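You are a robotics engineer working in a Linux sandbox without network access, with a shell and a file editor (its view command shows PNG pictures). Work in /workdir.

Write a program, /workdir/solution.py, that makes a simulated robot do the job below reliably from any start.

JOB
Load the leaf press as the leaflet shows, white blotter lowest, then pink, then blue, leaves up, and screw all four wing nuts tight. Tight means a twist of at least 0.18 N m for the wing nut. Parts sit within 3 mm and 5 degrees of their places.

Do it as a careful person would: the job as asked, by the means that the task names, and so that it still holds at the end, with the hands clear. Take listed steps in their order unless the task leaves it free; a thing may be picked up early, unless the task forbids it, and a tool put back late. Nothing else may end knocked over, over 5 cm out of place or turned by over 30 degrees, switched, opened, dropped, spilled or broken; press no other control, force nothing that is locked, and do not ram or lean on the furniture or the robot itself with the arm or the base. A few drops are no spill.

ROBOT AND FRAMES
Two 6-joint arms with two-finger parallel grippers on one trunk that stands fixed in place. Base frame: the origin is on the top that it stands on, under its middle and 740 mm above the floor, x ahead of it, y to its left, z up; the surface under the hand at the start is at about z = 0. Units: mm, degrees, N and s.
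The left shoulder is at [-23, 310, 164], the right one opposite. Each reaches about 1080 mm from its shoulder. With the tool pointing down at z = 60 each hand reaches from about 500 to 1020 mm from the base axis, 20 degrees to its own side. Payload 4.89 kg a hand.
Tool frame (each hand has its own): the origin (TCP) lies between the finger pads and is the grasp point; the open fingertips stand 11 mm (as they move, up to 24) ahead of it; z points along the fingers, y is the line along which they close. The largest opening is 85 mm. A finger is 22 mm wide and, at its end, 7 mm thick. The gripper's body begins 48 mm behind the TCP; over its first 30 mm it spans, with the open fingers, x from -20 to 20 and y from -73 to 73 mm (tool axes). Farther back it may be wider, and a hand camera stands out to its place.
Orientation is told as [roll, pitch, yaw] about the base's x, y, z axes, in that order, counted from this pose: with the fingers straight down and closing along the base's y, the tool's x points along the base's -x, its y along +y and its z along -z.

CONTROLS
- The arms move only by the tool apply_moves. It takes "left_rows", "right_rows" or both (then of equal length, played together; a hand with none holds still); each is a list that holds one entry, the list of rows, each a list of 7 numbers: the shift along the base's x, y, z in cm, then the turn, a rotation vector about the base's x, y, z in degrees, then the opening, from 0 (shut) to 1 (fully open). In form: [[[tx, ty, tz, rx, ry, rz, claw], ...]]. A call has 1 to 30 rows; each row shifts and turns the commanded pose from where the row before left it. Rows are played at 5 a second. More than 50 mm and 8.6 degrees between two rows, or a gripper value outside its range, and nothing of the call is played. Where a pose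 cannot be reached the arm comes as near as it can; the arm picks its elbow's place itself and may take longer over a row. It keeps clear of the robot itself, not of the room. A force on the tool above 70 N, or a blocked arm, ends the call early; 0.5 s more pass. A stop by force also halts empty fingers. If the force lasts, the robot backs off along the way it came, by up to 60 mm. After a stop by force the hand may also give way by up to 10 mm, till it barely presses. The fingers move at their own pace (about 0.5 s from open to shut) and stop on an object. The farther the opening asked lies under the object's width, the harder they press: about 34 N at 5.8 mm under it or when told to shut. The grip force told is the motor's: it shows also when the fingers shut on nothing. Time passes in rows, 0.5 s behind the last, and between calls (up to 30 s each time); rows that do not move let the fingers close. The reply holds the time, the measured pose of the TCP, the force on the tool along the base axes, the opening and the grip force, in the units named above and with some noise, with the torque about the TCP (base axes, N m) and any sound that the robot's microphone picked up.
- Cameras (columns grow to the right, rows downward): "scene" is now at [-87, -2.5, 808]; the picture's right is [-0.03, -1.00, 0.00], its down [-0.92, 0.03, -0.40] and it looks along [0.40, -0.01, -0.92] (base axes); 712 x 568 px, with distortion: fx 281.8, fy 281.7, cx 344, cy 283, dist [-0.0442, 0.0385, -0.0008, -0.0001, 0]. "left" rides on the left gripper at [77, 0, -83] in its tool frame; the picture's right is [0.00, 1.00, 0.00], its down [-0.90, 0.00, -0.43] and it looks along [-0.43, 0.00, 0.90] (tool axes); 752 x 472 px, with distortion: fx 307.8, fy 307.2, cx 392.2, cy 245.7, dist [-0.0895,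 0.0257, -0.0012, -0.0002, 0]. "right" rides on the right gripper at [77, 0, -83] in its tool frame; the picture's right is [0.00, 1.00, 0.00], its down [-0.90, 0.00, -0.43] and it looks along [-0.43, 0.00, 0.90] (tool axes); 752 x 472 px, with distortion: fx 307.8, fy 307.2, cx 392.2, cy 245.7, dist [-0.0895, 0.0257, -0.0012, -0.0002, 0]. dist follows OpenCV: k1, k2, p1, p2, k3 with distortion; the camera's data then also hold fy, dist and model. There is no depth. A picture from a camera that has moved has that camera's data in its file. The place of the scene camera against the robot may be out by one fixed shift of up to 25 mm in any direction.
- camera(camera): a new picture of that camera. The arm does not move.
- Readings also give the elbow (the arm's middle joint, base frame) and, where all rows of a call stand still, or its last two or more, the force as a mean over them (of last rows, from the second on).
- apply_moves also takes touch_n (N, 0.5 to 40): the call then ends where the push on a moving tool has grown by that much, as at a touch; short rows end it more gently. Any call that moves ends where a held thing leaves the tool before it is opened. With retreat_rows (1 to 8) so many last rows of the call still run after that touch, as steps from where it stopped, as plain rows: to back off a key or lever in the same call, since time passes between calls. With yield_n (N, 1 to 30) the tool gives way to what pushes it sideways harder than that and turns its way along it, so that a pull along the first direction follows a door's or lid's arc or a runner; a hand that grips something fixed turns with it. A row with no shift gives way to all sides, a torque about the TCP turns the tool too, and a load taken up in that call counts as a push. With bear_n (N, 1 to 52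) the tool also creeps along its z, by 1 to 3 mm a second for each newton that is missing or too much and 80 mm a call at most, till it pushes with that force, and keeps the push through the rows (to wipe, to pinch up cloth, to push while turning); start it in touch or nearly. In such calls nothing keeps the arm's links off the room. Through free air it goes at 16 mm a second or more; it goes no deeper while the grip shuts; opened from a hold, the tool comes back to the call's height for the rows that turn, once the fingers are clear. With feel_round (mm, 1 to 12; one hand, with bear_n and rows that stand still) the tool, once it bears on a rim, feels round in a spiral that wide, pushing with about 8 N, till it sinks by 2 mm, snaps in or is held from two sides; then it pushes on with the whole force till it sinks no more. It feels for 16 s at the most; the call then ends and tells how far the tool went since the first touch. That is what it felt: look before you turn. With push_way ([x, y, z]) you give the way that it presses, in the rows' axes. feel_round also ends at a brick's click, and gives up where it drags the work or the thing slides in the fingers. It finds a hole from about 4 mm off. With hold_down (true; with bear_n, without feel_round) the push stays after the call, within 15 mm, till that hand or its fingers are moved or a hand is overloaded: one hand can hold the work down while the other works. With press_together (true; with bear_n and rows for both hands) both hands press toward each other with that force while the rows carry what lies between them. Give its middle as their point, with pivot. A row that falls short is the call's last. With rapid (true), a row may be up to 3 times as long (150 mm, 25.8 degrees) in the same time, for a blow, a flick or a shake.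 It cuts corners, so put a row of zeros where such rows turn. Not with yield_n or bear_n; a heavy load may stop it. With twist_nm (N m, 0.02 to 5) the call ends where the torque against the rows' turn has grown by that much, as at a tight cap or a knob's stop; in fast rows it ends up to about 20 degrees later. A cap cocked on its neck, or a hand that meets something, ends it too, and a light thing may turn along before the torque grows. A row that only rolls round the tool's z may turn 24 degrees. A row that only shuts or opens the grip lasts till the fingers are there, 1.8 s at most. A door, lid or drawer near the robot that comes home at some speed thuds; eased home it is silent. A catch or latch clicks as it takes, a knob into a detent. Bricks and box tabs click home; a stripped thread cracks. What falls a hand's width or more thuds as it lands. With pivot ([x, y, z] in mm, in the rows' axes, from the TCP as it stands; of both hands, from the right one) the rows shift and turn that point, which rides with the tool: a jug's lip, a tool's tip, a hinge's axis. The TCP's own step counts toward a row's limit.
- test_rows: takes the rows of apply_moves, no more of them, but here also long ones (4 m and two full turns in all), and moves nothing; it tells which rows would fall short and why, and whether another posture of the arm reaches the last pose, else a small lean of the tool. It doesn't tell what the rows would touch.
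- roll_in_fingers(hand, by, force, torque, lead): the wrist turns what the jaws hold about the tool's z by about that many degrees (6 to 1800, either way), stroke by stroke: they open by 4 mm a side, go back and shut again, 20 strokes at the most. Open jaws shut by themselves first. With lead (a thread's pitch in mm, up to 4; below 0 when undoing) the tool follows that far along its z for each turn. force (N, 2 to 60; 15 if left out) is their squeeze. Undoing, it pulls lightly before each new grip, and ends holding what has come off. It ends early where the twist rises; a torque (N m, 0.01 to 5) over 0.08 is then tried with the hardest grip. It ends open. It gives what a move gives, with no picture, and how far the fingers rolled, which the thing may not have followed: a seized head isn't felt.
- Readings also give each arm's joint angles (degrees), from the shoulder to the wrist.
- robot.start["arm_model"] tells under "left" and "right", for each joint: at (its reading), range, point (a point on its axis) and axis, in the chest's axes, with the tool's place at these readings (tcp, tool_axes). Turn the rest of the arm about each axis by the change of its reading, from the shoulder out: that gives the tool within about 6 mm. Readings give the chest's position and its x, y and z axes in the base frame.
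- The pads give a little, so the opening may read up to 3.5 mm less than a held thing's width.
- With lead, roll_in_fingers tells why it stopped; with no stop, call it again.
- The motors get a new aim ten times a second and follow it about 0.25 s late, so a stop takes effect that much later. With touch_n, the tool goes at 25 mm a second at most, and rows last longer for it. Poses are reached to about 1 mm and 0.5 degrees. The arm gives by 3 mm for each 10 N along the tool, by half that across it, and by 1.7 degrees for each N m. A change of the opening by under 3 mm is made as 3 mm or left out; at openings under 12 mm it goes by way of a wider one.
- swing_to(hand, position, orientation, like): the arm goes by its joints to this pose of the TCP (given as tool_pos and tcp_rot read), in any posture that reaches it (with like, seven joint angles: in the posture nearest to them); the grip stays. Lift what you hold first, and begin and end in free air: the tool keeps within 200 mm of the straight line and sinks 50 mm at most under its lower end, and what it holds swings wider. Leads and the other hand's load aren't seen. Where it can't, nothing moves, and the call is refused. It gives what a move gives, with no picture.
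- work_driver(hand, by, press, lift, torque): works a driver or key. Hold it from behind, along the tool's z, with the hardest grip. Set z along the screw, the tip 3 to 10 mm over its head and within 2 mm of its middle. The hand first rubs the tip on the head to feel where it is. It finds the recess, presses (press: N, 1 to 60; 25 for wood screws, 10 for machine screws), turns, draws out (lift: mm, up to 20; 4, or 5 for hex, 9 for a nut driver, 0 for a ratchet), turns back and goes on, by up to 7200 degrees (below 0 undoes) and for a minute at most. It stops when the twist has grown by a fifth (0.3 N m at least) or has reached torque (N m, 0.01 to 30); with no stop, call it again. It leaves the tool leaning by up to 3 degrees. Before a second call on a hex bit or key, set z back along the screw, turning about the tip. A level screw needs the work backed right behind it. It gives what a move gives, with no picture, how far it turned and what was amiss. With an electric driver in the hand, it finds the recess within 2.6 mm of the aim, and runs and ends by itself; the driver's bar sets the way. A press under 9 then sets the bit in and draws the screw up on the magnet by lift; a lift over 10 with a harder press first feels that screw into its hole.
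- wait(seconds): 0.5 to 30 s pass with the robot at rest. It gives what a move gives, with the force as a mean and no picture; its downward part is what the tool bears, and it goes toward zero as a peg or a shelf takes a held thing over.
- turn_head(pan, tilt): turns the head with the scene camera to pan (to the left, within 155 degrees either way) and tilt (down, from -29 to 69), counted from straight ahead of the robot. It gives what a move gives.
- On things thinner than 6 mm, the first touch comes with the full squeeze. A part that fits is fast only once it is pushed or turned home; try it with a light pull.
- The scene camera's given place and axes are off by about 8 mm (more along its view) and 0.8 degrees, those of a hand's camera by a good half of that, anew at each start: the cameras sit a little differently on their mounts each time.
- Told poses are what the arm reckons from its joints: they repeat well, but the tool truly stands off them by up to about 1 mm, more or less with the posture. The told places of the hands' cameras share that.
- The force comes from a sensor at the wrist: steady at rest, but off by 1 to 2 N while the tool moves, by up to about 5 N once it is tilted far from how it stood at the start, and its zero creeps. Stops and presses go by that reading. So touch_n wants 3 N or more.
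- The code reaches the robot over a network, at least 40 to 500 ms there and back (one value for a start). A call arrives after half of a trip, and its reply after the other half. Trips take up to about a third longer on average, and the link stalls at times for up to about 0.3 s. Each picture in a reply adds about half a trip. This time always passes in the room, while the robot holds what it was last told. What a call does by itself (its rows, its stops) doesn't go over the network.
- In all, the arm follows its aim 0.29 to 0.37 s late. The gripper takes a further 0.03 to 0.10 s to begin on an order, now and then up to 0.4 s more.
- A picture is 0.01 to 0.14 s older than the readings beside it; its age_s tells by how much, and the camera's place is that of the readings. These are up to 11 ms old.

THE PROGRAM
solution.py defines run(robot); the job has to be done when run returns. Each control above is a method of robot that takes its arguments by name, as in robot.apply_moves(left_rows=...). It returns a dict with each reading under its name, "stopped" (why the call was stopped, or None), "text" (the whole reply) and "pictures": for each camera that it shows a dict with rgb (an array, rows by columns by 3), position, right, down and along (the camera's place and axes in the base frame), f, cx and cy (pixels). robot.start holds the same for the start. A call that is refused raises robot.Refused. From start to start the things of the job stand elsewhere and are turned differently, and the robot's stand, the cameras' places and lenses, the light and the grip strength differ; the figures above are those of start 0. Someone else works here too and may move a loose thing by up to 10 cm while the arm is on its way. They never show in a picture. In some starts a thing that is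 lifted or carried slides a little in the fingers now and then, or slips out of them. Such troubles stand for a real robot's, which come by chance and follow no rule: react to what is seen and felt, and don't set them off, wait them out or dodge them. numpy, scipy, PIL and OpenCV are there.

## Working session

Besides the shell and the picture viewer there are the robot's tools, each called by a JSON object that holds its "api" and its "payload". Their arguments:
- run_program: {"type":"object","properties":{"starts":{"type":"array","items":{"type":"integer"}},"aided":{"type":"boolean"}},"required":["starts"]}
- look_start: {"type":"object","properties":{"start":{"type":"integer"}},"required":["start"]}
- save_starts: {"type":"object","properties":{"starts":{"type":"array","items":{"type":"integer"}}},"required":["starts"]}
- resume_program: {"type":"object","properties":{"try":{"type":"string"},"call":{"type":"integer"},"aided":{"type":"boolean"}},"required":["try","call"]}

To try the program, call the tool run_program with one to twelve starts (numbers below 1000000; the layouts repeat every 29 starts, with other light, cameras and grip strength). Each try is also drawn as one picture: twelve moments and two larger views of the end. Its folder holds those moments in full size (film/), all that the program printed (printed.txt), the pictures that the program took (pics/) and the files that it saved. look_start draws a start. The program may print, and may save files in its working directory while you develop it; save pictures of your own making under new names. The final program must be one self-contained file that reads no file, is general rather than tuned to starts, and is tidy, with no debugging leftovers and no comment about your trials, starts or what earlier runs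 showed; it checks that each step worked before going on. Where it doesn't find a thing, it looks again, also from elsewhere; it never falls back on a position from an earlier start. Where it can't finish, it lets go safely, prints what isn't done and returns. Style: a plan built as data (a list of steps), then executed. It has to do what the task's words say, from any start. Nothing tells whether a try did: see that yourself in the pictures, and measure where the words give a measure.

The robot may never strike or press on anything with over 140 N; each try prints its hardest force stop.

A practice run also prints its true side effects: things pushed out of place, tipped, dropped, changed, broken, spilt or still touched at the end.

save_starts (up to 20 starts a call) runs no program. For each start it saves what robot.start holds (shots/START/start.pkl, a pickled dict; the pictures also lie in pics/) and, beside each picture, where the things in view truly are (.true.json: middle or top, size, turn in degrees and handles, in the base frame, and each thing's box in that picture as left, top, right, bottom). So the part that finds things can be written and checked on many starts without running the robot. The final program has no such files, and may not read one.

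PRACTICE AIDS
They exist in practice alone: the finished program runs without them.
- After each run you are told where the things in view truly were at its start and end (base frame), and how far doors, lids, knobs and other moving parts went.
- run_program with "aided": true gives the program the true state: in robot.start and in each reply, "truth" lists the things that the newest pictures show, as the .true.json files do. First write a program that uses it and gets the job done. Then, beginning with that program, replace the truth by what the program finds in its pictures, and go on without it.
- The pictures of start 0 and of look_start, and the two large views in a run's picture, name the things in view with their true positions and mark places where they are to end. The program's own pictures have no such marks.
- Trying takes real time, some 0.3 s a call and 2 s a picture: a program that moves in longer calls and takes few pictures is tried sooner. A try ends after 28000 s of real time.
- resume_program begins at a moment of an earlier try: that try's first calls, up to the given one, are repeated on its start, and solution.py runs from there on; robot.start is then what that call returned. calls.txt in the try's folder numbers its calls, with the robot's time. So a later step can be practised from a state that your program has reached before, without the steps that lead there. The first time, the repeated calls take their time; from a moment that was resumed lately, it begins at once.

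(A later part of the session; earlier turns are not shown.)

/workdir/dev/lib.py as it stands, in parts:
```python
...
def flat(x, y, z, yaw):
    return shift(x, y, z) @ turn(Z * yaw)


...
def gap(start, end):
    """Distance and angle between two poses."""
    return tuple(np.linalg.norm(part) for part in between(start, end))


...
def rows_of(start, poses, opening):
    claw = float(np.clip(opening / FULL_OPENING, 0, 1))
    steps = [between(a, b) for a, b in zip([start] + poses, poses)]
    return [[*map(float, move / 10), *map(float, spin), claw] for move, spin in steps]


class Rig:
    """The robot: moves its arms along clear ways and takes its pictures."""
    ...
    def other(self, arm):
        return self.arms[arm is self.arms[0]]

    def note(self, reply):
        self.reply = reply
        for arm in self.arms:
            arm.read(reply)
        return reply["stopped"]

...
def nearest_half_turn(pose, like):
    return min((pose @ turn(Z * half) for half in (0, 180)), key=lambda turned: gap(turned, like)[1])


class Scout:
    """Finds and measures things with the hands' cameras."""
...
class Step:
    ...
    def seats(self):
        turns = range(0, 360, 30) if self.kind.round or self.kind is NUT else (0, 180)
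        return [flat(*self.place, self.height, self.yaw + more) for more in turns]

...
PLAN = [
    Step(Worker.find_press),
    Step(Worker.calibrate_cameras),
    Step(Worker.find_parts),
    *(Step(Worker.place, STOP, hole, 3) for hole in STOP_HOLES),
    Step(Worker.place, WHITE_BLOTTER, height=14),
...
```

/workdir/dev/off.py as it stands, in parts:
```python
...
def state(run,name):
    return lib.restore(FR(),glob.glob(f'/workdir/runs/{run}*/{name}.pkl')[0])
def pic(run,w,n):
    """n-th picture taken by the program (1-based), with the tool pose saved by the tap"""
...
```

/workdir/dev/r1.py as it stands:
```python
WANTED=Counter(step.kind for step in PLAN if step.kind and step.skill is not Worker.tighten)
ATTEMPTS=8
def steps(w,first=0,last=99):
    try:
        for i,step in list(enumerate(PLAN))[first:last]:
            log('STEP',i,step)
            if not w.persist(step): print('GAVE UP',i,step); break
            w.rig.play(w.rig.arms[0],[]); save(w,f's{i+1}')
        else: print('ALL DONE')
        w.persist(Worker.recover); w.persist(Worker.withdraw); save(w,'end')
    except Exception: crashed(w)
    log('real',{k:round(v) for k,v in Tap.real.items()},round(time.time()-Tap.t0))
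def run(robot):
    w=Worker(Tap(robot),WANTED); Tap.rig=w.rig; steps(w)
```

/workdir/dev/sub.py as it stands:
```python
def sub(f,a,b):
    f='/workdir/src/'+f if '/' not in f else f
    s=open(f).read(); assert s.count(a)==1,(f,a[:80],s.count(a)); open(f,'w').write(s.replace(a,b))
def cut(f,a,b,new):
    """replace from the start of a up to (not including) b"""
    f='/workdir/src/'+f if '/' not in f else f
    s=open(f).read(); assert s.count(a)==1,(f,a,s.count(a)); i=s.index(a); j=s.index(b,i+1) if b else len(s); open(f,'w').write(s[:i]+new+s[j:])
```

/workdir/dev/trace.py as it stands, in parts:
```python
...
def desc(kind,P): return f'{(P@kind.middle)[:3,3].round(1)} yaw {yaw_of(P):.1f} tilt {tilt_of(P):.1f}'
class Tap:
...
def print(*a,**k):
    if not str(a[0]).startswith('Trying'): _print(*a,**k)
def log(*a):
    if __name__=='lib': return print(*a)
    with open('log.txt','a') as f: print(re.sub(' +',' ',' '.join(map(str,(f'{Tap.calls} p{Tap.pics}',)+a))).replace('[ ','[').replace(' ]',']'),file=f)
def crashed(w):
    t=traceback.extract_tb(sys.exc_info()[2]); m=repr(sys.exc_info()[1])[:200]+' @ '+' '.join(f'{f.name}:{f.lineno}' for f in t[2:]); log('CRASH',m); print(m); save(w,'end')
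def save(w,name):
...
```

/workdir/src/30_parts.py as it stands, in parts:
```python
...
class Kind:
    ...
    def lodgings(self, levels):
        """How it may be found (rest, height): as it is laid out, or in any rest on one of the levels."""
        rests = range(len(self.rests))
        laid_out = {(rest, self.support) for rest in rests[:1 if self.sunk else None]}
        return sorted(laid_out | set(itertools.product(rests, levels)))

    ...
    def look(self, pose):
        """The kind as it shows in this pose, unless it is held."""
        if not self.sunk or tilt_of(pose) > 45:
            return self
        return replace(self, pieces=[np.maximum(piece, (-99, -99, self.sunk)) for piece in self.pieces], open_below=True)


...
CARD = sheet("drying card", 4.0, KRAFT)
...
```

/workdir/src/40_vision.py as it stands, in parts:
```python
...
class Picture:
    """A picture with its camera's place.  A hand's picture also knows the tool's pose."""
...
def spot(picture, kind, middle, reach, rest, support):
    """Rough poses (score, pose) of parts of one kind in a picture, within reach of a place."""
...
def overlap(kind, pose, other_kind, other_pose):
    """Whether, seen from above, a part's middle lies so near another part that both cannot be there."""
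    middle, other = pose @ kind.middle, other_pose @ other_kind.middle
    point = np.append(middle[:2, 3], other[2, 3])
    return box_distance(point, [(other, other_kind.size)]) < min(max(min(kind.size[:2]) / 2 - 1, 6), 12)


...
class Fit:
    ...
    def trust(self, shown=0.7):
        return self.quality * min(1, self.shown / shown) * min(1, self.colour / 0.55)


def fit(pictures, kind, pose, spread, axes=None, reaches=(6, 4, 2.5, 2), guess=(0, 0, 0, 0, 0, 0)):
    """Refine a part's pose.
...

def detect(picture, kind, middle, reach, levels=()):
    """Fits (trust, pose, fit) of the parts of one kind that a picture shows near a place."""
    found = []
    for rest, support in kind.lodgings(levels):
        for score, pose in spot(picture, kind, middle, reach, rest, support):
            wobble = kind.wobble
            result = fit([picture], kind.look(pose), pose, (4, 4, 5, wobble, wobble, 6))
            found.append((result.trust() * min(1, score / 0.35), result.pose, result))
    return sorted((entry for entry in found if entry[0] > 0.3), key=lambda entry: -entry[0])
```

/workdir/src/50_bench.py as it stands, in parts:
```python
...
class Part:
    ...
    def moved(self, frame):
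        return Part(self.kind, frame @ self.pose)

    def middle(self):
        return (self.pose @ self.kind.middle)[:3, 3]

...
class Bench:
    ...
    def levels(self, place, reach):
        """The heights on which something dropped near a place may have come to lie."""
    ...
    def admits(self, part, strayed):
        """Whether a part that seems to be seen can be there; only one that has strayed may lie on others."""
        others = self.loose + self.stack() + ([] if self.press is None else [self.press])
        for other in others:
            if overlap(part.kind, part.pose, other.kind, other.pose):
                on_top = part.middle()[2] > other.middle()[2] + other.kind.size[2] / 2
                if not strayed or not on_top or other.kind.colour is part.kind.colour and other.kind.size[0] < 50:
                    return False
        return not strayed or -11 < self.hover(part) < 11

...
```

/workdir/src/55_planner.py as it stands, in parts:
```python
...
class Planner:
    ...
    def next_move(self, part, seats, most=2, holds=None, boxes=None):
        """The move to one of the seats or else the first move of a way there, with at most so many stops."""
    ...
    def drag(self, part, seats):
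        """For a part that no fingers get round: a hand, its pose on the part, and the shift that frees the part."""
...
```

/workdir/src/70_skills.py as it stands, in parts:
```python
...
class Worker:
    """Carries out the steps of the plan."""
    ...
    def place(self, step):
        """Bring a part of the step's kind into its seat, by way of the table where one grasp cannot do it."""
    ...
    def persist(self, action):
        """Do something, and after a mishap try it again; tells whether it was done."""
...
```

```bash
cd /workdir && cat > /tmp/e.py <<'E'
from sub import *
sub('src/40_vision.py','''def detect(picture, kind, middle, reach, levels=()):
    """Fits (trust, pose, fit) of the parts of one kind that a picture shows near a place."""
    found = []
    for rest, support in kind.lodgings(levels):
        for score, pose in spot(picture, kind, middle, reach, rest, support):
            wobble = kind.wobble
            result = fit([picture], kind.look(pose), pose, (4, 4, 5, wobble, wobble, 6))
            found.append((result.trust() * min(1, score / 0.35), result.pose, result))
''','''def fit_askew(picture, kind, pose):
    """The best fit of a flat part that lies about there, but may lean on something."""
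    return max((fit([picture], kind, pose, (10, 10, 25, 25, 25, 10), pose, (14, 9, 6, 4, 2.5, 2), (0, 0, 0, roll, tip, 0))
                for roll in (0, 20, -20) for tip in (0, 12, -12, 25, -25)), key=Fit.trust)


def detect(picture, kind, middle, reach, levels=()):
    """Fits (trust, pose, fit) of the parts of one kind that a picture shows near a place."""
    found, unsure = [], []
    for rest, support in kind.lodgings(levels):
        for score, pose in spot(picture, kind, middle, reach, rest, support):
            wobble = kind.wobble
            result = fit([picture], kind.look(pose), pose, (4, 4, 5, wobble, wobble, 6))
            found.append((result.trust() * min(1, score / 0.35), result.pose, result))
            unsure.append((score, pose))
    if levels and kind.grips and kind.size[0] > 50:
        for score, pose in sorted(unsure, key=lambda entry: -entry[0]):
            near = [entry[0] for entry in found if overlap(kind, pose, kind, entry[1])]
            if max(near, default=0) < 0.88 and len(found) < len(unsure) + 3:
                result = fit_askew(picture, kind, pose)
                found.append((result.trust() * min(1, score / 0.3) - 0.03, result.pose, result))
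''')
sub('src/50_bench.py','''                if not strayed or not on_top or other.kind.colour is part.kind.colour and other.kind.size[0] < 50:
''','''                same = other.kind.colour is part.kind.colour and (other.kind.size[0] < 50 or gap(
                    nearest_half_turn(part.pose, other.pose), other.pose) < (10, 0))
                if not strayed or not on_top or same:
''')
sub('src/50_bench.py','''                same = other.kind.colour is part.kind.colour and (other.kind.size[0] < 50 or gap(
                    nearest_half_turn(part.pose, other.pose), other.pose) < (10, 0))
                if not strayed or not on_top or same:
''','''                alike = other.kind.colour is part.kind.colour
                if not strayed or not on_top or alike and (other.kind.size[0] < 50 or gap(part.pose, other.pose)[0] < 12):
''')
E
dev/py /tmp/e.py; cat > dev/drop.py <<'E'

import random
ATTEMPTS=6
class Drop: at=None; kind=None
_play=Rig.play
def play(self,arm,poses,opening=None,rest=0,**options):
    poses=list(poses)
    if arm.held and Drop.at is not None and not options and opening is None or (arm.held and Drop.at is not None and not options and len(poses)>2):
        if Drop.at<len(poses):
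            k=Drop.at; Drop.at=None
            seq=(poses+poses[-1:]*2)[:k+2][-0:]
            rows=rows_of(arm.pose,seq,arm.asked)
            for r in rows[k:]: r[6]=min(1,(arm.held.width+12)/85)
            for f in range(0,len(rows),30): self.note(self.robot.apply_moves(**{arm.name+'_rows':[rows[f:f+30]]}))
            log('DROPPED',arm.held.kind.name,'row',k,'at',arm.held.moved(arm.pose).middle().round()); Drop.kind=arm.held.kind; Drop.seen=set()
            return _play(self,arm,[],rest=1)
        Drop.at-=len(poses)
    return _play(self,arm,poses,opening,rest,**options)
Rig.play=play
NAMES={'white blotter':'ivy','pink blotter':'fern','blue blotter':'willow','drying card':'card','pressing plate':'plate','clamp batten':'batten','washer':'washer','end stop':'stop','wing nut':'nut'}
_snap=Scout.snap
def snap(self,arm):
    out=self.rig.robot.camera(camera=arm.name)
    T=out.get('truth') or []
    T=T['things'] if isinstance(T,dict) else T
    with open('truth.pkl','ab') as h: pickle.dump((Tap.pics,T),h)
    if Drop.kind and not arm.held:
        for t in T:
            if NAMES[Drop.kind.name] in t['name']:
                key=tuple(np.round(np.array(t['centre'])/3))
                if key not in Drop.known: log('   TRUTH',t['name'],t['centre'],t['yaw'],t['tilt'],t['foot_top_z'])
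    for t in T: Drop.known.add(tuple(np.round(np.array(t['centre'])/3)))
    return Picture(out['pictures'][arm.name],arm)
Drop.known=set()
Scout.snap=snap
def run(robot):
    w=Worker(Tap(robot),WANTED); Tap.rig=w.rig; rnd=random.Random(time.time()); fails=[]
    try:
        for i,step in list(enumerate(PLAN))[:LAST]:
            log('STEP',i,step); Drop.kind=None
            if step.kind:
                step=replace(step,skill=Worker.place); Drop.at=rnd.randrange(5,34)
            if not w.persist(step):
                log('GAVE UP',i,step); fails.append(i); save(w,f'f{i}')
                if not step.kind: break
                w.persist(Worker.recover); w.bench.built.append(Part(step.kind,step.seats()[0]))
            w.rig.play(w.rig.arms[0],[]); save(w,f's{i+1}')
        print('FAILED',fails)
    except Exception: crashed(w)
    log('real',{k:round(v) for k,v in Tap.real.items()},round(time.time()-Tap.t0))
LAST=18
E
dev/build.sh dev/trace.py dev/r1.py dev/drop.py && cat > /tmp/t.py <<'E'
from off import *
w=state('043_start34','end'); t=time.time()
w.bench.loose.append(Part(CARD,flat(171.2,-129.8,0,118.5)))
p=w.bench.loose[-1]
print(w.planner.next_move(p,PLAN[10].seats()),time.time()-t)
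d=w.planner.drag(p,PLAN[10].seats()); print(d[0].name,d[1],d[2],time.time()-t)
P=pic('043_start34',w,72); t=time.time()
for e in detect(P,CARD,p.middle(),170,w.bench.levels(p.middle(),170))[:5]: print(e[0],desc(CARD,e[1]))
print(time.time()-t)
E
dev/py /tmp/t.py
```

```text
None 1.058549165725708
left [[   0.9    0.5    0.   171.2]
 [   0.5   -0.9    0.  -129.8]
 [   0.     0.    -1.    28.2]
 [   0.     0.     0.     1. ]] [-30.   0.   0.] 2.646696090698242
1.0 [ 171.1 -130.1    2.3] yaw 118.5 tilt 0.2
1.0 [ 171.1 -130.1    2.4] yaw 118.5 tilt 0.2
1.0 [ 171.1 -130.1    2.4] yaw 118.5 tilt 0.2
0.83 [ 168.1 -120.9   31.8] yaw 118.5 tilt 0.3
0.65 [ 165.6 -126.2   20.6] yaw 118.6 tilt 0.1
0.9154994487762451
```

{"api": "run_program", "payload": {"starts": [6,7], "aided": true}}

```text
start 6: the program ran to its end; ended at 3004 s after 2032 calls; force stops 0; side effects: none; picture: runs/044_start6/film.png
truly, at the start (base frame, mm): leaf press base middle [368.0, 274.0, 34.0], turned 114.0 degrees; end stop middle [302.0, 460.0, 29.0], turned -92.0 degrees; end stop middle [257.0, 438.0, 29.0], turned -92.0 degrees; ivy blotter middle [419.0, 455.0, 16.0], turned -2.0 degrees; drying card middle [425.0, -158.0, 16.0], turned 0.0 degrees; fern blotter middle [424.0, 631.0, 16.0], turned -2.0 degrees; drying card middle [425.0, 18.0, 16.0], turned 0.0 degrees; willow blotter middle [422.0, 543.0, 16.0], turned -2.0 degrees; drying card middle [425.0, -70.0, 16.0], turned 0.0 degrees; pressing plate middle [281.0, 589.0, 19.0], turned -92.0 degrees; clamp batten middle [91.0, -83.0, 6.0], turned -159.0 degrees; clamp batten middle [144.0, -179.0, 6.0], turned 75.0 degrees; wide washer middle [215.0, 654.0, 15.0], turned -92.0 degrees; wide washer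 middle [213.0, 604.0, 15.0], turned -92.0 degrees; wide washer middle [212.0, 554.0, 15.0], turned -92.0 degrees; wide washer middle [211.0, 504.0, 15.0], turned -92.0 degrees
truly, at the end (base frame, mm): leaf press base middle [366.0, 275.0, 34.0], turned 114.0 degrees; end stop middle [328.0, 421.0, 10.0], turned -19.0 degrees; ivy blotter middle [367.0, 275.0, 15.0], turned 115.0 degrees; drying card middle [368.0, 274.0, 26.0], turned 114.0 degrees; fern blotter middle [367.0, 275.0, 22.0], turned 115.0 degrees; drying card middle [279.0, 233.0, 2.0], turned 113.0 degrees; willow blotter middle [350.0, 301.0, 41.0], turned 106.0 degrees; drying card middle [366.0, 275.0, 19.0], turned 115.0 degrees; pressing plate middle [376.0, 254.0, 40.0], turned -64.0 degrees; clamp batten middle [422.0, 406.0, 16.0], turned -142.0 degrees; clamp batten middle [387.0, 230.0, 47.0], turned 24.0 degrees; wide washer middle [377.0, 402.0, 1.0], turned 145.0 degrees; wide washer middle [417.0, 243.0, 54.0], turned 29.0 degrees; wide washer middle [293.0, 425.0, 14.0], turned -177.0 degrees; wide washer middle [341.0, 333.0, 52.0], turned 155.0 degrees; wing nut middle [147.0, 68.0, 7.0], turned 79.0 degrees
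FAILED [4, 9, 10, 12, 14, 16, 17]

start 7: the program ran to its end; ended at 4419 s after 2130 calls; force stops 0; side effects: none; picture: runs/044_start7/film.png
truly, at the start (base frame, mm): leaf press base middle [342.0, 228.0, 34.0], turned -132.0 degrees; end stop middle [290.0, 463.0, 29.0], turned -88.0 degrees; end stop middle [247.0, 438.0, 29.0], turned -88.0 degrees; ivy blotter middle [408.0, 465.0, 16.0], turned 2.0 degrees; drying card middle [425.0, -158.0, 16.0], turned 0.0 degrees; fern blotter middle [403.0, 641.0, 16.0], turned 2.0 degrees; drying card middle [425.0, 18.0, 16.0], turned 0.0 degrees; willow blotter middle [406.0, 553.0, 16.0], turned 2.0 degrees; drying card middle [425.0, -70.0, 16.0], turned 0.0 degrees; pressing plate middle [262.0, 590.0, 19.0], turned -88.0 degrees; clamp batten middle [241.0, -36.0, 12.0], turned -143.0 degrees; clamp batten middle [201.0, -176.0, 12.0], turned -88.0 degrees; wide washer middle [193.0, 651.0, 15.0], turned -88.0 degrees; wide washer middle [194.0, 601.0, 15.0], turned -88.0 degrees; wide washer middle [195.0, 551.0, 15.0], turned -88.0 degrees; wide washer middle [197.0, 501.0, 15.0], turned -88.0 degrees
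truly, at the end (base frame, mm): leaf press base middle [342.0, 228.0, 34.0], turned -133.0 degrees; end stop middle [283.0, 165.0, 25.0], turned -50.0 degrees; drying card middle [421.0, -209.0, 10.0], turned -2.0 degrees; fern blotter middle [341.0, 228.0, 22.0], turned 48.0 degrees; willow blotter middle [343.0, 229.0, 29.0], turned 48.0 degrees; drying card middle [342.0, 228.0, 26.0], turned 48.0 degrees; pressing plate middle [343.0, 229.0, 35.0], turned -132.0 degrees; clamp batten middle [376.0, 266.0, 45.0], turned -43.0 degrees; clamp batten middle [308.0, 191.0, 45.0], turned 137.0 degrees; wide washer middle [400.0, 243.0, 52.0], turned 17.0 degrees; wide washer middle [332.0, 170.0, 52.0], turned 25.0 degrees; wide washer middle [352.0, 287.0, 52.0], turned -12.0 degrees; wing nut middle [147.0, -17.0, 7.0], turned -92.0 degrees; wing nut middle [244.0, -166.0, 12.0], turned 180.0 degrees; wing nut middle [222.0, 69.0, 9.0], turned 7.0 degrees; wing nut middle [59.0, -68.0, 7.0], turned 82.0 degrees
FAILED [6, 10, 17]
```

```bash
cd /workdir && cat > dev/ld.sh <<'E'
#!/bin/bash
# ld.sh RUN [max lines] [width] [first call] [last call]: log lines about drops
cd /workdir; for d in runs/$1*; do echo "== $d"; awk -v a=${4:-0} -v b=${5:-99999} '$1>=a&&$1<=b' $d/log.txt | grep "DROPPED\|TRUTH\|candidate\|DRAG\|TROUBLE\|GAVE\|adopted\|CRASH\|SHORT\|stopped:" | grep -v "slipped out" | awk '{k=$3$4$5$6; if(k==p&&$3=="TROUBLE")next; p=k; print}' | cut -c1-${3:-110} | head -${2:-70}; done
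E
chmod +x dev/ld.sh; dev/ld.sh 044_start6 130
```

```text
== runs/044_start6
104 p24 DROPPED end stop row 17 at [322. 411. 104.]
108 p25 TRUTH end stop [301.0, 460.0, 29.0] -92.0 0 [7.0, 51.0]
108 p25 TRUTH end stop [327.0, 422.0, 10.0] -19.0 90 [4.0, 16.0]
108 p25 candidate end stop 0.87 [327.3 421.9 10.] yaw 56.5 tilt 89.9
144 p32 TRUTH end stop [333.0, 352.0, 25.0] 23.0 0 [3.0, 47.0]
145 p32 DRAG [327.3 421.9 10.] yaw 56.5 tilt 89.9 left [-0. -30. 0.]
155 p33 candidate end stop 0.91 [323.7 405.6 22.] yaw -0.0 tilt 0.7
159 p34 TROUBLE the end stop is not where it was
162 p35 candidate end stop 0.88 [323.1 403.3 22.] yaw -0.2 tilt 0.0
170 p36 TROUBLE the end stop is not where it was
173 p37 candidate end stop 0.88 [329.5 419.7 10.] yaw 55.6 tilt 89.9
173 p37 TROUBLE no end stop was found that a hand can take
176 p38 candidate end stop 1.0 [323.2 405.2 22.] yaw -0.7 tilt 0.4
180 p39 TROUBLE the end stop is not where it was
183 p40 candidate end stop 0.92 [323.2 403.4 22.] yaw 0.1 tilt 0.1
187 p41 TROUBLE the end stop is not where it was
190 p42 candidate end stop 0.87 [329.3 419.5 10.] yaw 47.6 tilt 89.9
190 p42 TROUBLE no end stop was found that a hand can take
190 p42 GAVE UP 4 place: end stop at (-86.0, 0.0), 3 mm up
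203 p44 DROPPED white blotter row 1 at [421. 454. 90.]
207 p45 TRUTH ivy blotter [422.0, 454.0, 16.0] 1.0 0 [14.0, 17.0]
207 p45 candidate white blotter 1.0 [422.1 453.8 15.7] yaw 0.5 tilt 0.2
235 p52 TRUTH ivy blotter [368.0, 274.0, 16.0] 114.0 0 [14.0, 17.0]
254 p55 DROPPED drying card row 0 at [355. 267. 89.]
258 p56 TRUTH drying card [292.0, 240.0, 2.0] 113.0 0 [0.0, 4.0]
258 p56 candidate drying card 0.99 [293.2 241.4 4.7] yaw 113.8 tilt 1.8
289 p63 TRUTH drying card [368.0, 273.0, 19.0] 114.0 0 [17.0, 21.0]
303 p65 DROPPED pink blotter row 8 at [417. 408. 88.]
307 p66 TRUTH fern blotter [432.0, 463.0, 16.0] 38.0 3 [11.0, 21.0]
307 p66 candidate pink blotter 1.0 [432.3 463.7 16.6] yaw 38.3 tilt 1.3
336 p73 TRUTH fern blotter [368.0, 274.0, 23.0] 114.0 0 [21.0, 24.0]
349 p75 DROPPED drying card row 3 at [428. -91. 88.]
353 p76 candidate drying card 1.0 [425.1 -158.1 16.4] yaw 0.5 tilt 0.7
382 p83 TRUTH drying card [368.0, 273.0, 26.0] 114.0 0 [24.0, 28.0]
395 p85 DROPPED blue blotter row 15 at [302. 251. 88.]
399 p86 TRUTH willow blotter [352.0, 288.0, 55.0] 94.0 34 [21.0, 89.0]
399 p86 candidate blue blotter 0.51 [361.9 283.2 29.7] yaw 95.6 tilt 0.1
407 p87 candidate blue blotter 0.86 [358.9 283.7 30.] yaw 93.7 tilt 24.5
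407 p87 TROUBLE no blue blotter was found that a hand can take
410 p88 candidate blue blotter 0.83 [353.2 281.9 41.4] yaw 94.0 tilt 23.7
417 p90 TROUBLE the blue blotter is not where it was
420 p91 candidate blue blotter 0.84 [352.9 281.7 42.5] yaw 93.9 tilt 23.3
424 p92 TROUBLE the blue blotter is not where it was
427 p93 candidate blue blotter 0.78 [352.6 279.9 27.6] yaw 93.8 tilt 20.4
427 p93 TROUBLE no blue blotter was found that a hand can take
430 p94 candidate blue blotter 0.79 [352.9 279.5 26.3] yaw 93.9 tilt 18.7
430 p94 TROUBLE no blue blotter was found that a hand can take
430 p94 GAVE UP 9 place: blue blotter at (0.0, 0.0), 28 mm up
431 p94 DRAG [293.2 241.4 4.7] yaw 113.8 tilt 1.8 left [-27.7 -11.5 0.]
444 p95 candidate drying card 1.0 [280.6 234.1 2.3] yaw 113.2 tilt 0.2
452 p97 TROUBLE the fingers met something beside the drying card
508 p107 stopped: stopped in row 1 (right hand): the held thing left the tool; the commanded pose is now the m
508 p107 TROUBLE the right hand was stopped in row 1 (right hand): the held thing left the tool; the commanded
508 p107 GAVE UP 10 place: drying card at (0.0, 0.0), 31 mm up
513 p108 DROPPED drying card row 0 at [167. 195. 17.]
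541 p112 DROPPED pressing plate row 0 at [369. 274. 82.]
545 p113 TRUTH pressing plate [370.0, 272.0, 47.0] -66.0 16 [29.0, 65.0]
551 p114 candidate pressing plate 0.91 [370.4 271.8 47.5] yaw 113.8 tilt 12.3
571 p118 TRUTH pressing plate [123.0, -835.0, 281.0] 140.0 5 [269.0, 292.0]
754 p162 TROUBLE the pressing plate does not go in
768 p164 TRUTH pressing plate [369.0, 273.0, 43.0] -66.0 8 [28.0, 58.0]
768 p164 TROUBLE the pressing plate is not where it was
771 p165 candidate pressing plate 0.88 [369.9 273.4 44.1] yaw 114.1 tilt 8.3
801 p172 TRUTH pressing plate [368.0, 275.0, 43.0] -66.0 8 [28.0, 58.0]
817 p174 DROPPED clamp batten row 18 at [454. 350. 148.]
821 p175 TRUTH clamp batten [422.0, 407.0, 16.0] -144.0 83 [0.0, 31.0]
821 p175 candidate clamp batten 0.72 [424.1 399.6 30.3] yaw 34.2 tilt 49.4
982 p212 TROUBLE the clamp batten does not go in
1677 p365 GAVE UP 12 place: clamp batten at (50.0, 0.0), 44 mm up
1702 p368 DROPPED clamp batten row 17 at [347. 1. 89.]
1706 p369 TRUTH clamp batten [327.0, -27.0, 12.0] -35.0 0 [6.0, 18.0]
1706 p369 candidate clamp batten 1.0 [328.1 -25.4 14.8] yaw 145.4 tilt 10.1
1733 p375 TRUTH clamp batten [387.0, 230.0, 47.0] 24.0 8 [40.0, 54.0]
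1746 p377 DROPPED washer row 22 at [365. 289. 85.]
1750 p378 TRUTH wide washer [361.0, 330.0, 55.0] 139.0 7 [53.0, 57.0]
1750 p378 candidate washer 1.0 [361.2 329.3 57.2] yaw -0.0 tilt 0.2
1770 p382 stopped: stopped in row 6 (left hand): the held thing left the tool; the commanded pose is now the m
1773 p383 TRUTH wide washer [243.0, 505.0, 7.0] -59.0 180 [6.0, 8.0]
1773 p383 candidate washer 1.0 [243.2 504.8 7.] yaw -0.0 tilt 0.1
1784 p385 stopped: stopped in row 1 (left hand): the held thing left the tool; the commanded pose is now the m
1785 p385 TROUBLE the fingers did not close on the washer
1790 p386 TRUTH wide washer [245.0, 486.0, 7.0] 73.0 0 [6.0, 8.0]
1790 p386 TROUBLE the washer is not where it was
1793 p387 candidate washer 1.0 [245.5 486.4 7.] yaw -0.0 tilt 0.1
1808 p389 TROUBLE the fingers did not close on the washer
1822 p391 GAVE UP 14 place: washer at (50.0, 33.0), 56 mm up
1838 p393 DROPPED washer row 16 at [313. 431. 83.]
1842 p394 TRUTH wide washer [305.0, 462.0, 19.0] -169.0 0 [18.0, 20.0]
1842 p394 candidate washer 0.97 [306.6 462.3 21.] yaw -0.0 tilt 0.1
1879 p402 TRUTH wide washer [417.0, 243.0, 54.0] 28.0 8 [52.0, 56.0]
1896 p405 DROPPED washer row 0 at [375. 334. 86.]
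1900 p406 TRUTH wide washer [377.0, 402.0, 1.0] 145.0 180 [0.0, 2.0]
1900 p406 candidate washer 1.0 [377.1 401.9 1.] yaw 0.0 tilt 0.0
1900 p406 DRAG [361.2 329.9 55.3] yaw -0.2 tilt 2.6 left [-120. 0. 0.]
1910 p407 TRUTH wide washer [341.0, 333.0, 52.0] 155.0 26 [46.0, 58.0]
1910 p407 candidate washer 0.48 [283.2 361.7 1.] yaw -0.0 tilt 0.0
1922 p409 candidate washer 0.57 [286.4 360.9 15.3] yaw -0.0 tilt 0.2
1929 p411 candidate washer 0.48 [449. 251.2 1.] yaw 0.0 tilt 0.0
1940 p413 candidate washer 0.4 [359.3 399.7 15.] yaw 0.0 tilt 0.0
1943 p414 candidate washer 0.6 [453. 240.1 15.3] yaw -0.0 tilt 0.2
1943 p414 DRAG [305.4 462.3 19.3] yaw -0.0 tilt 0.7 left [-34.4 -83.1 0.]
1956 p415 TRUTH wide washer [302.0, 450.0, 19.0] -170.0 0 [18.0, 20.0]
1956 p415 candidate washer 1.0 [301.7 450.5 21.] yaw -0.0 tilt 0.0
1969 p417 TROUBLE the fingers did not close on the washer
1970 p417 DRAG [301.9 450. 20.] yaw 0.0 tilt 0.6 left [-70.7 -70.7 0.]
1980 p418 TRUTH wide washer [287.0, 435.0, 19.0] -175.0 0 [18.0, 20.0]
1980 p418 candidate washer 1.0 [286.5 435.4 15.] yaw -0.0 tilt 0.1
1980 p418 DRAG [286.5 435.4 15.] yaw -0.0 tilt 0.1 right [35.4 -35.4 0.]
1993 p419 TRUTH wide washer [293.0, 425.0, 14.0] -177.0 56 [5.0, 23.0]
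1993 p419 candidate washer 0.91 [341.5 335.4 57.3] yaw -0.0 tilt 0.4
1997 p420 TROUBLE the washer is not where it was
2000 p421 candidate washer 0.69 [293.4 428.3 7.] yaw 0.0 tilt 0.2
2006 p422 candidate washer 0.71 [292.6 427.6 7.] yaw 0.0 tilt 0.2
2006 p422 TROUBLE no washer was found that a hand can take
2009 p423 candidate washer 1.0 [376.8 402. 1.] yaw -0.0 tilt 0.1
2009 p423 TROUBLE no washer was found that a hand can take
2012 p424 candidate washer 1.0 [376.8 402.3 1.] yaw -0.0 tilt 0.0
2012 p424 TROUBLE no washer was found that a hand can take
2012 p424 GAVE UP 16 place: washer at (50.0, -33.0), 56 mm up
2016 p425 candidate washer 1.0 [376.9 402.3 1.] yaw -0.0 tilt 0.0
2016 p425 TROUBLE no washer was found that a hand can take
2019 p426 candidate washer 1.0 [376.8 402. 1.] yaw -0.0 tilt 0.0
2019 p426 TROUBLE no washer was found that a hand can take
2022 p427 candidate washer 1.0 [376.9 402.2 1.] yaw -0.0 tilt 0.0
2022 p427 TROUBLE no washer was found that a hand can take
2025 p428 candidate washer 1.0 [377. 402.2 1.] yaw -0.0 tilt 0.0
2025 p428 TROUBLE no washer was found that a hand can take
2028 p429 candidate washer 1.0 [376.6 402.1 1.] yaw -0.0 tilt 0.0
2028 p429 TROUBLE no washer was found that a hand can take
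2031 p430 candidate washer 1.0 [376.9 402.2 1.] yaw -0.0 tilt 0.0
```

```bash
cd /workdir && dev/ld.sh 044_start7 130; grep -c . runs/044_start7/log.txt; tail -1 runs/044_start6/log.txt runs/044_start7/log.txt
```

```text
== runs/044_start7
110 p24 DROPPED end stop row 26 at [363. 377. 105.]
114 p25 TRUTH end stop [394.0, 399.0, 4.0] 111.0 90 [-1.0, 9.0]
114 p25 candidate end stop 1.0 [405.3 401.5 22.] yaw 0.4 tilt 0.3
118 p26 TROUBLE the end stop is not where it was
121 p27 candidate end stop 1.0 [381.4 393.3 22.] yaw 0.7 tilt 0.2
125 p28 TROUBLE the end stop is not where it was
128 p29 candidate end stop 1.0 [407.1 403.5 22.] yaw 0.0 tilt 0.2
132 p30 TROUBLE the end stop is not where it was
135 p31 candidate end stop 1.0 [394.9 398.9 4.] yaw 32.3 tilt 90.0
160 p36 TRUTH end stop [400.0, 292.0, 25.0] -30.0 0 [3.0, 47.0]
175 p38 DROPPED end stop row 3 at [309. 383. 104.]
179 p39 candidate end stop 0.94 [292.1 458.5 42.] yaw 0.6 tilt 1.0
183 p40 TROUBLE the end stop is not where it was
186 p41 candidate end stop 1.0 [291.4 463.3 29.] yaw -0.3 tilt 0.2
211 p46 TRUTH end stop [283.0, 165.0, 25.0] -50.0 0 [3.0, 47.0]
260 p56 DROPPED drying card row 2 at [343. 228. 88.]
264 p57 TRUTH drying card [329.0, 245.0, 46.0] 50.0 75 [17.0, 74.0]
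264 p57 candidate drying card 0.37 [314. 255.5 19.6] yaw 49.5 tilt 0.3
270 p58 candidate drying card 0.35 [300.1 240.2 19.3] yaw 49.5 tilt 0.4
279 p60 candidate drying card 0.63 [339.7 267. 37.8] yaw 50.3 tilt 45.2
283 p61 candidate drying card 0.66 [324.3 276.3 17.7] yaw 49.9 tilt 32.3
289 p62 candidate drying card 0.49 [338.8 255.4 19.7] yaw 47.5 tilt 0.4
292 p63 candidate drying card 0.64 [315.9 267.6 23.4] yaw 31.0 tilt 21.9
296 p64 candidate drying card 0.85 [366.6 236.3 23.9] yaw 51.0 tilt 28.4
296 p64 DRAG [425.8 -70.2 16.7] yaw -0.0 tilt 0.6 left [-11.5 27.7 0.]
310 p65 TRUTH drying card [420.0, -57.0, 16.0] 0.0 0 [14.0, 18.0]
310 p65 candidate drying card 1.0 [420.7 -58.1 16.1] yaw 0.2 tilt 0.2
310 p65 DRAG [420.7 -58.1 16.1] yaw 0.2 tilt 0.2 left [0. 30. 0.]
320 p66 TRUTH drying card [420.0, -52.0, 16.0] 0.0 16 [6.0, 26.0]
320 p66 candidate drying card 0.97 [421.2 -52.3 20.1] yaw 0.2 tilt 15.4
320 p66 DRAG [425. -158.1 16.4] yaw 0.0 tilt 0.4 left [-34.4 -83.1 0.]
331 p67 TRUTH drying card [422.0, -169.0, 16.0] 0.0 0 [14.0, 18.0]
331 p67 candidate drying card 1.0 [423. -169.7 16.3] yaw 0.2 tilt 0.3
331 p67 DRAG [423. -169.7 16.3] yaw 0.2 tilt 0.3 left [-0. -90. 0.]
341 p68 TRUTH drying card [423.0, -174.0, 16.0] 0.0 0 [14.0, 18.0]
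341 p68 candidate drying card 1.0 [423.6 -174.1 16.1] yaw 0.3 tilt 0.1
341 p68 DRAG [423.6 -174.1 16.1] yaw 0.3 tilt 0.1 left [-0. -90. 0.]
351 p69 TRUTH drying card [424.0, -177.0, 16.0] 0.0 18 [5.0, 27.0]
351 p69 candidate drying card 0.94 [424.3 -177.6 15.5] yaw 0.3 tilt 17.9
351 p69 DRAG [424.3 -177.6 15.5] yaw 0.3 tilt 17.9 left [-0. -80. 0.]
361 p70 candidate drying card 0.94 [424.3 -177.9 15.5] yaw 0.3 tilt 18.0
361 p70 DRAG [424.3 -177.9 15.5] yaw 0.3 tilt 18.0 left [-0. -80. 0.]
371 p71 candidate drying card 0.95 [424.7 -178.5 13.9] yaw 0.3 tilt 18.0
371 p71 TROUBLE no drying card was found that a hand can take
374 p72 candidate drying card 0.97 [421.3 -53.9 20.3] yaw 0.2 tilt 15.6
388 p74 TROUBLE the fingers did not close on the drying card
393 p75 TRUTH drying card [422.0, -201.0, 10.0] -1.0 16 [0.0, 20.0]
393 p75 TRUTH drying card [420.0, -54.0, 15.0] 0.0 15 [6.0, 25.0]
401 p76 TROUBLE the fingers did not close on the drying card
410 p77 TRUTH drying card [421.0, -205.0, 10.0] -1.0 17 [0.0, 21.0]
426 p80 TRUTH drying card [123.0, -836.0, 280.0] -100.0 1 [277.0, 283.0]
447 p84 TRUTH drying card [123.0, -837.0, 283.0] -101.0 1 [280.0, 286.0]
687 p130 TROUBLE the drying card does not go in
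694 p131 TROUBLE no drying card was found that a hand can take
694 p131 GAVE UP 6 place: drying card at (0.0, 0.0), 17 mm up
732 p139 candidate drying card 0.97 [420.9 -57.7 20.7] yaw -0.2 tilt 12.3
841 p169 candidate drying card 0.96 [420.9 -208.6 10.6] yaw -1.7 tilt 17.2
841 p169 DRAG [420.9 -208.6 10.6] yaw -1.7 tilt 17.2 left [-0. -60. 0.]
854 p170 candidate drying card 0.96 [421.2 -208.8 10.8] yaw -1.8 tilt 17.1
854 p170 DRAG [421.2 -208.8 10.8] yaw -1.8 tilt 17.1 left [-0. -60. 0.]
864 p171 candidate drying card 0.96 [420.9 -208.4 11.1] yaw -1.7 tilt 17.2
864 p171 DRAG [420.9 -208.4 11.1] yaw -1.7 tilt 17.2 left [-0. -60. 0.]
875 p172 candidate drying card 0.95 [421.3 -208.4 10.9] yaw -1.7 tilt 17.1
875 p172 DRAG [421.3 -208.4 10.9] yaw -1.7 tilt 17.1 left [-0. -60. 0.]
885 p173 candidate drying card 0.95 [421.2 -208.6 10.7] yaw -1.7 tilt 17.1
885 p173 DRAG [421.2 -208.6 10.7] yaw -1.7 tilt 17.1 left [-0. -60. 0.]
896 p174 candidate drying card 0.95 [421.4 -208.7 10.8] yaw -1.7 tilt 17.2
896 p174 DRAG [421.4 -208.7 10.8] yaw -1.7 tilt 17.2 left [-0. -60. 0.]
907 p175 candidate drying card 0.95 [421.3 -208.7 11.1] yaw -1.7 tilt 17.2
907 p175 DRAG [421.3 -208.7 11.1] yaw -1.7 tilt 17.2 left [-0. -60. 0.]
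917 p176 candidate drying card 0.97 [421.3 -208.6 10.8] yaw -1.7 tilt 17.1
917 p176 DRAG [421.3 -208.6 10.8] yaw -1.7 tilt 17.1 left [-0. -60. 0.]
923 p176 TROUBLE the drying card does not stay in its seat
927 p177 candidate drying card 0.95 [421.2 -208.7 11.] yaw -1.7 tilt 17.1
927 p177 DRAG [421.2 -208.7 11.] yaw -1.7 tilt 17.1 left [-0. -60. 0.]
938 p178 candidate drying card 0.95 [421.1 -208.6 11.1] yaw -1.7 tilt 17.1
938 p178 DRAG [421.1 -208.6 11.1] yaw -1.7 tilt 17.1 left [-0. -60. 0.]
948 p179 candidate drying card 0.96 [421.1 -208.8 10.8] yaw -1.7 tilt 17.1
948 p179 DRAG [421.1 -208.8 10.8] yaw -1.7 tilt 17.1 left [-0. -60. 0.]
959 p180 candidate drying card 0.95 [421.2 -208.8 10.9] yaw -1.7 tilt 17.1
959 p180 DRAG [421.2 -208.8 10.9] yaw -1.7 tilt 17.1 left [-0. -60. 0.]
969 p181 candidate drying card 0.95 [421.6 -208.9 10.5] yaw -1.7 tilt 17.2
969 p181 DRAG [421.6 -208.9 10.5] yaw -1.7 tilt 17.2 left [-0. -60. 0.]
979 p182 candidate drying card 0.95 [421.2 -208.6 11.] yaw -1.7 tilt 17.2
979 p182 DRAG [421.2 -208.6 11.] yaw -1.7 tilt 17.2 left [-0. -60. 0.]
989 p183 candidate drying card 0.95 [421.3 -208.8 10.9] yaw -1.7 tilt 17.0
989 p183 DRAG [421.3 -208.8 10.9] yaw -1.7 tilt 17.0 left [-0. -60. 0.]
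999 p184 candidate drying card 0.95 [421.4 -208.6 10.6] yaw -1.7 tilt 17.3
999 p184 DRAG [421.4 -208.6 10.6] yaw -1.7 tilt 17.3 left [-0. -60. 0.]
1005 p184 TROUBLE the drying card does not stay in its seat
1009 p185 candidate drying card 0.96 [421.3 -208.8 10.9] yaw -1.7 tilt 17.2
1009 p185 DRAG [421.3 -208.8 10.9] yaw -1.7 tilt 17.2 left [-0. -60. 0.]
1019 p186 candidate drying card 0.96 [421.5 -208.7 10.6] yaw -1.7 tilt 17.2
1019 p186 DRAG [421.5 -208.7 10.6] yaw -1.7 tilt 17.2 left [-0. -60. 0.]
1029 p187 candidate drying card 0.94 [421.4 -208.9 10.8] yaw -1.7 tilt 17.1
1029 p187 DRAG [421.4 -208.9 10.8] yaw -1.7 tilt 17.1 left [-0. -60. 0.]
1039 p188 candidate drying card 0.95 [421.5 -208.7 10.9] yaw -1.7 tilt 17.1
1039 p188 DRAG [421.5 -208.7 10.9] yaw -1.7 tilt 17.1 left [-0. -60. 0.]
1049 p189 candidate drying card 0.95 [421.5 -208.7 10.9] yaw -1.7 tilt 17.0
1049 p189 DRAG [421.5 -208.7 10.9] yaw -1.7 tilt 17.0 left [-0. -60. 0.]
1059 p190 candidate drying card 0.95 [421.4 -208.7 10.8] yaw -1.7 tilt 17.1
1059 p190 DRAG [421.4 -208.7 10.8] yaw -1.7 tilt 17.1 left [-0. -60. 0.]
1069 p191 candidate drying card 0.95 [421.4 -209. 10.7] yaw -1.7 tilt 17.1
1069 p191 DRAG [421.4 -209. 10.7] yaw -1.7 tilt 17.1 left [-0. -60. 0.]
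1079 p192 candidate drying card 0.95 [421.3 -208.9 10.6] yaw -1.7 tilt 17.1
1079 p192 DRAG [421.3 -208.9 10.6] yaw -1.7 tilt 17.1 left [-0. -60. 0.]
1086 p192 TROUBLE the drying card does not stay in its seat
1090 p193 candidate drying card 0.95 [421.6 -208.8 10.9] yaw -1.7 tilt 17.1
1090 p193 DRAG [421.6 -208.8 10.9] yaw -1.7 tilt 17.1 left [-0. -60. 0.]
1100 p194 candidate drying card 0.94 [421.5 -209.1 10.7] yaw -1.7 tilt 17.0
1100 p194 DRAG [421.5 -209.1 10.7] yaw -1.7 tilt 17.0 left [-0. -60. 0.]
1110 p195 candidate drying card 0.96 [421.3 -209. 10.6] yaw -1.7 tilt 17.0
1110 p195 DRAG [421.3 -209. 10.6] yaw -1.7 tilt 17.0 left [-0. -60. 0.]
1120 p196 candidate drying card 0.95 [421.4 -208.8 10.9] yaw -1.7 tilt 17.1
1120 p196 DRAG [421.4 -208.8 10.9] yaw -1.7 tilt 17.1 left [-0. -60. 0.]
1130 p197 candidate drying card 0.94 [421.4 -208.7 10.9] yaw -1.7 tilt 17.0
1130 p197 DRAG [421.4 -208.7 10.9] yaw -1.7 tilt 17.0 left [-0. -60. 0.]
1140 p198 candidate drying card 0.95 [421.5 -209. 10.9] yaw -1.7 tilt 17.0
1140 p198 DRAG [421.5 -209. 10.9] yaw -1.7 tilt 17.0 left [-0. -60. 0.]
1150 p199 candidate drying card 0.94 [421.4 -208.9 10.8] yaw -1.7 tilt 17.0
1150 p199 DRAG [421.4 -208.9 10.8] yaw -1.7 tilt 17.0 left [-0. -60. 0.]
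1160 p200 candidate drying card 0.95 [421.5 -209. 10.6] yaw -1.7 tilt 17.0
1160 p200 DRAG [421.5 -209. 10.6] yaw -1.7 tilt 17.0 left [-0. -60. 0.]
1166 p200 TROUBLE the drying card does not stay in its seat
1170 p201 candidate drying card 0.95 [421.6 -209. 10.7] yaw -1.7 tilt 16.9
1170 p201 DRAG [421.6 -209. 10.7] yaw -1.7 tilt 16.9 left [-0. -60. 0.]
1180 p202 candidate drying card 0.95 [421.3 -208.9 11.] yaw -1.7 tilt 17.1
1180 p202 DRAG [421.3 -208.9 11.] yaw -1.7 tilt 17.1 left [-0. -60. 0.]
1190 p203 candidate drying card 0.96 [421.3 -209.1 10.8] yaw -1.7 tilt 17.0
1190 p203 DRAG [421.3 -209.1 10.8] yaw -1.7 tilt 17.0 left [-0. -60. 0.]
780tail: option used in invalid context -- 1
```

```bash
cd /workdir && dev/ld.sh 044_start7 400 100 1200 | grep -v "drying card" | head -70; grep real runs/044_start*/log.txt; grep " move " runs/044_start6/log.txt | awk '$1>1750' | cut -c1-100
```

```text
== runs/044_start7
1200 p204 DRAG [421.5 -208.8 10.9] yaw -1.7 tilt 16.9 left [-0. -60. 0.]
1210 p205 DRAG [421.4 -209. 10.7] yaw -1.7 tilt 17.0 left [-0. -60. 0.]
1220 p206 DRAG [421.3 -209.1 10.9] yaw -1.7 tilt 17.0 left [-0. -60. 0.]
1230 p207 DRAG [421.4 -209.3 10.5] yaw -1.7 tilt 17.0 left [-0. -60. 0.]
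1240 p208 DRAG [421.5 -209.2 10.7] yaw -1.7 tilt 16.9 left [-0. -60. 0.]
1250 p209 DRAG [421.5 -209.2 10.7] yaw -1.7 tilt 16.9 left [-0. -60. 0.]
1260 p210 DRAG [421.3 -209.1 10.8] yaw -1.7 tilt 16.9 left [-0. -60. 0.]
1270 p211 DRAG [421.5 -209.1 10.8] yaw -1.7 tilt 17.0 left [-0. -60. 0.]
1281 p212 DRAG [421.7 -209.1 10.9] yaw -1.7 tilt 17.0 left [-0. -60. 0.]
1291 p213 DRAG [421.5 -209.1 11.] yaw -1.7 tilt 16.9 left [-0. -60. 0.]
1301 p214 DRAG [421.6 -209.3 10.7] yaw -1.7 tilt 17.0 left [-0. -60. 0.]
1311 p215 DRAG [421.7 -209. 10.6] yaw -1.7 tilt 16.9 left [-0. -60. 0.]
1321 p216 DRAG [421.5 -209.2 10.9] yaw -1.7 tilt 16.9 left [-0. -60. 0.]
1345 p219 DROPPED pressing plate row 0 at [333. 241. 89.]
1349 p220 TRUTH pressing plate [274.0, 291.0, 5.0] -132.0 0 [0.0, 9.0]
1349 p220 candidate pressing plate 0.95 [274.5 290.6 5.4] yaw 48.1 tilt 0.9
1349 p220 DRAG [274.5 290.6 5.4] yaw 48.1 tilt 0.9 right [-30. 0. 0.]
1363 p221 TRUTH pressing plate [245.0, 294.0, 5.0] -126.0 0 [0.0, 9.0]
1363 p221 candidate pressing plate 0.98 [244.7 293.8 5.7] yaw 54.0 tilt 1.4
1394 p228 TRUTH pressing plate [342.0, 228.0, 35.0] -132.0 0 [30.0, 39.0]
1403 p230 candidate pressing plate 0.92 [342.7 227.7 35.7] yaw 47.7 tilt 0.4
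1403 p230 adopted
1408 p231 TROUBLE the clamp batten is not where it was
1411 p232 candidate clamp batten 0.96 [241.6 -45.3 13.] yaw 35.0 tilt 5.1
1424 p234 DROPPED clamp batten row 2 at [270. -23. 88.]
1428 p235 TRUTH clamp batten [242.0, -46.0, 12.0] -145.0 0 [6.0, 18.0]
1428 p235 candidate clamp batten 1.0 [242.1 -46.2 16.] yaw 34.7 tilt 6.4
1456 p241 TRUTH clamp batten [375.0, 265.0, 45.0] -42.0 0 [39.0, 51.0]
1473 p244 DROPPED clamp batten row 2 at [309. 192. 83.]
1477 p245 TRUTH clamp batten [330.0, 202.0, 45.0] -40.0 180 [39.0, 51.0]
1477 p245 candidate clamp batten 0.9 [332. 203.3 45.] yaw 140.5 tilt 19.1
1477 p245 DRAG [332. 203.3 45.] yaw 140.5 tilt 19.1 left [21.2 21.2 0.]
1487 p246 TRUTH clamp batten [376.0, 266.0, 45.0] -43.0 0 [39.0, 51.0]
1487 p246 TRUTH clamp batten [350.0, 221.0, 45.0] -38.0 180 [39.0, 51.0]
1487 p246 candidate clamp batten 0.94 [350. 220. 44.7] yaw 142.4 tilt 9.4
1517 p252 TRUTH clamp batten [308.0, 191.0, 45.0] 137.0 180 [39.0, 51.0]
1558 p260 DROPPED washer row 9 at [377. 353. 84.]
1562 p261 TRUTH wide washer [348.0, 423.0, 7.0] -19.0 180 [6.0, 8.0]
1562 p261 candidate washer 1.0 [348.6 422.6 7.] yaw -0.0 tilt 0.1
1574 p263 stopped: stopped in row 4 (left hand): the held thing left the tool; the commanded pose is
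1578 p264 TRUTH wide washer [351.0, 423.0, 7.0] -23.0 180 [6.0, 8.0]
1578 p264 candidate washer 1.0 [351.3 422.7 7.] yaw -0.0 tilt 0.0
1589 p266 stopped: stopped in row 2 (left hand): the held thing left the tool; the commanded pose is
1590 p266 TROUBLE the fingers did not close on the washer
1595 p267 TRUTH wide washer [346.0, 422.0, 7.0] -21.0 180 [6.0, 8.0]
1603 p268 stopped: stopped in row 2 (left hand): the held thing left the tool; the commanded pose is
1604 p268 TROUBLE the fingers did not close on the washer
1618 p270 stopped: stopped in row 2 (right hand): the held thing left the tool; the commanded pose i
1619 p270 TROUBLE the fingers did not close on the washer
1624 p271 TRUTH wide washer [342.0, 422.0, 7.0] -23.0 180 [6.0, 8.0]
1660 p278 TRUTH wide washer [332.0, 169.0, 52.0] 25.0 180 [51.0, 53.0]
1675 p280 DROPPED washer row 13 at [342. 255. 86.]
1679 p281 TRUTH wide washer [339.0, 258.0, 40.0] 6.0 180 [39.0, 41.0]
1679 p281 candidate washer 1.0 [339.6 257.7 45.4] yaw 0.0 tilt 0.0
1717 p289 TRUTH wide washer [400.0, 243.0, 52.0] 17.0 0 [51.0, 53.0]
1718 p289 DRAG [339.7 257.8 40.3] yaw 0.0 tilt 0.2 left [-49.5 49.5 0.]
1747 p294 candidate washer 0.47 [348.5 320.3 15.3] yaw -0.0 tilt 0.4
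1753 p295 candidate washer 0.31 [414.7 289.4 25.3] yaw -0.0 tilt 0.1
1756 p296 candidate washer 0.47 [321. 313.3 1.] yaw -0.0 tilt 0.2
1760 p297 candidate washer 0.6 [316.3 103.2 1.] yaw 0.0 tilt 0.1
1804 p311 candidate washer 0.72 [264.3 -564.9 1.] yaw -0.0 tilt 0.2
1810 p312 TROUBLE the washer is not where it was
1813 p313 candidate washer 0.59 [328.5 -702.5 1.] yaw 0.0 tilt 0.1
1818 p314 candidate washer 0.55 [375.2 -676.6 1.] yaw -0.0 tilt 0.2
1821 p315 candidate washer 0.54 [253.8 -562.6 1.] yaw 0.0 tilt 0.0
1824 p316 candidate washer 0.64 [343. -724.6 15.] yaw 0.0 tilt 0.2
1858 p326 candidate washer 0.74 [385.5 -930.5 1.] yaw -0.0 tilt 0.2
1862 p327 TROUBLE the washer is not where it was
1865 p328 candidate washer 0.54 [455. -966.6 15.] yaw -0.0 tilt 0.1
runs/044_start6/log.txt:2032 p430 real {'test_rows': 93, 'apply_moves': 991, 'camera': 300} 1717
runs/044_start7/log.txt:2130 p405 real {'test_rows': 231, 'apply_moves': 1072, 'camera': 308} 2309
1757 p380 move [212.4 553.7 15.1] yaw -0.0 tilt 0.4 left 18 False 0 
1773 p383 move [243.2 504.8 7.] yaw -0.0 tilt 0.1 left 18 True 0 
1786 p385 move [243.2 505.1 7.2] yaw 0.0 tilt 0.5 left 18 True 0 
1793 p387 move [245.5 486.4 7.] yaw -0.0 tilt 0.1 right -25 True 0 
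1810 p389 move [245.9 486.4 7.4] yaw 0.0 tilt 0.8 right 25 True 0 
1825 p391 move [245.9 487.2 7.3] yaw 0.2 tilt 0.6 right -18 True 0 
1842 p394 move [306.6 462.3 21.] yaw -0.0 tilt 0.1 left 0 True 0 
1852 p396 move [213.5 604. 15.] yaw -0.0 tilt 0.2 left 10 False 0 
1880 p402 move [214.9 654. 15.] yaw -0.0 tilt 0.2 left 10 False 0 
1956 p415 move [301.7 450.5 21.] yaw -0.0 tilt 0.0 left 10 True 0 
1993 p419 move [341.5 335.4 57.3] yaw -0.0 tilt 0.4 right -10 False 0 
```

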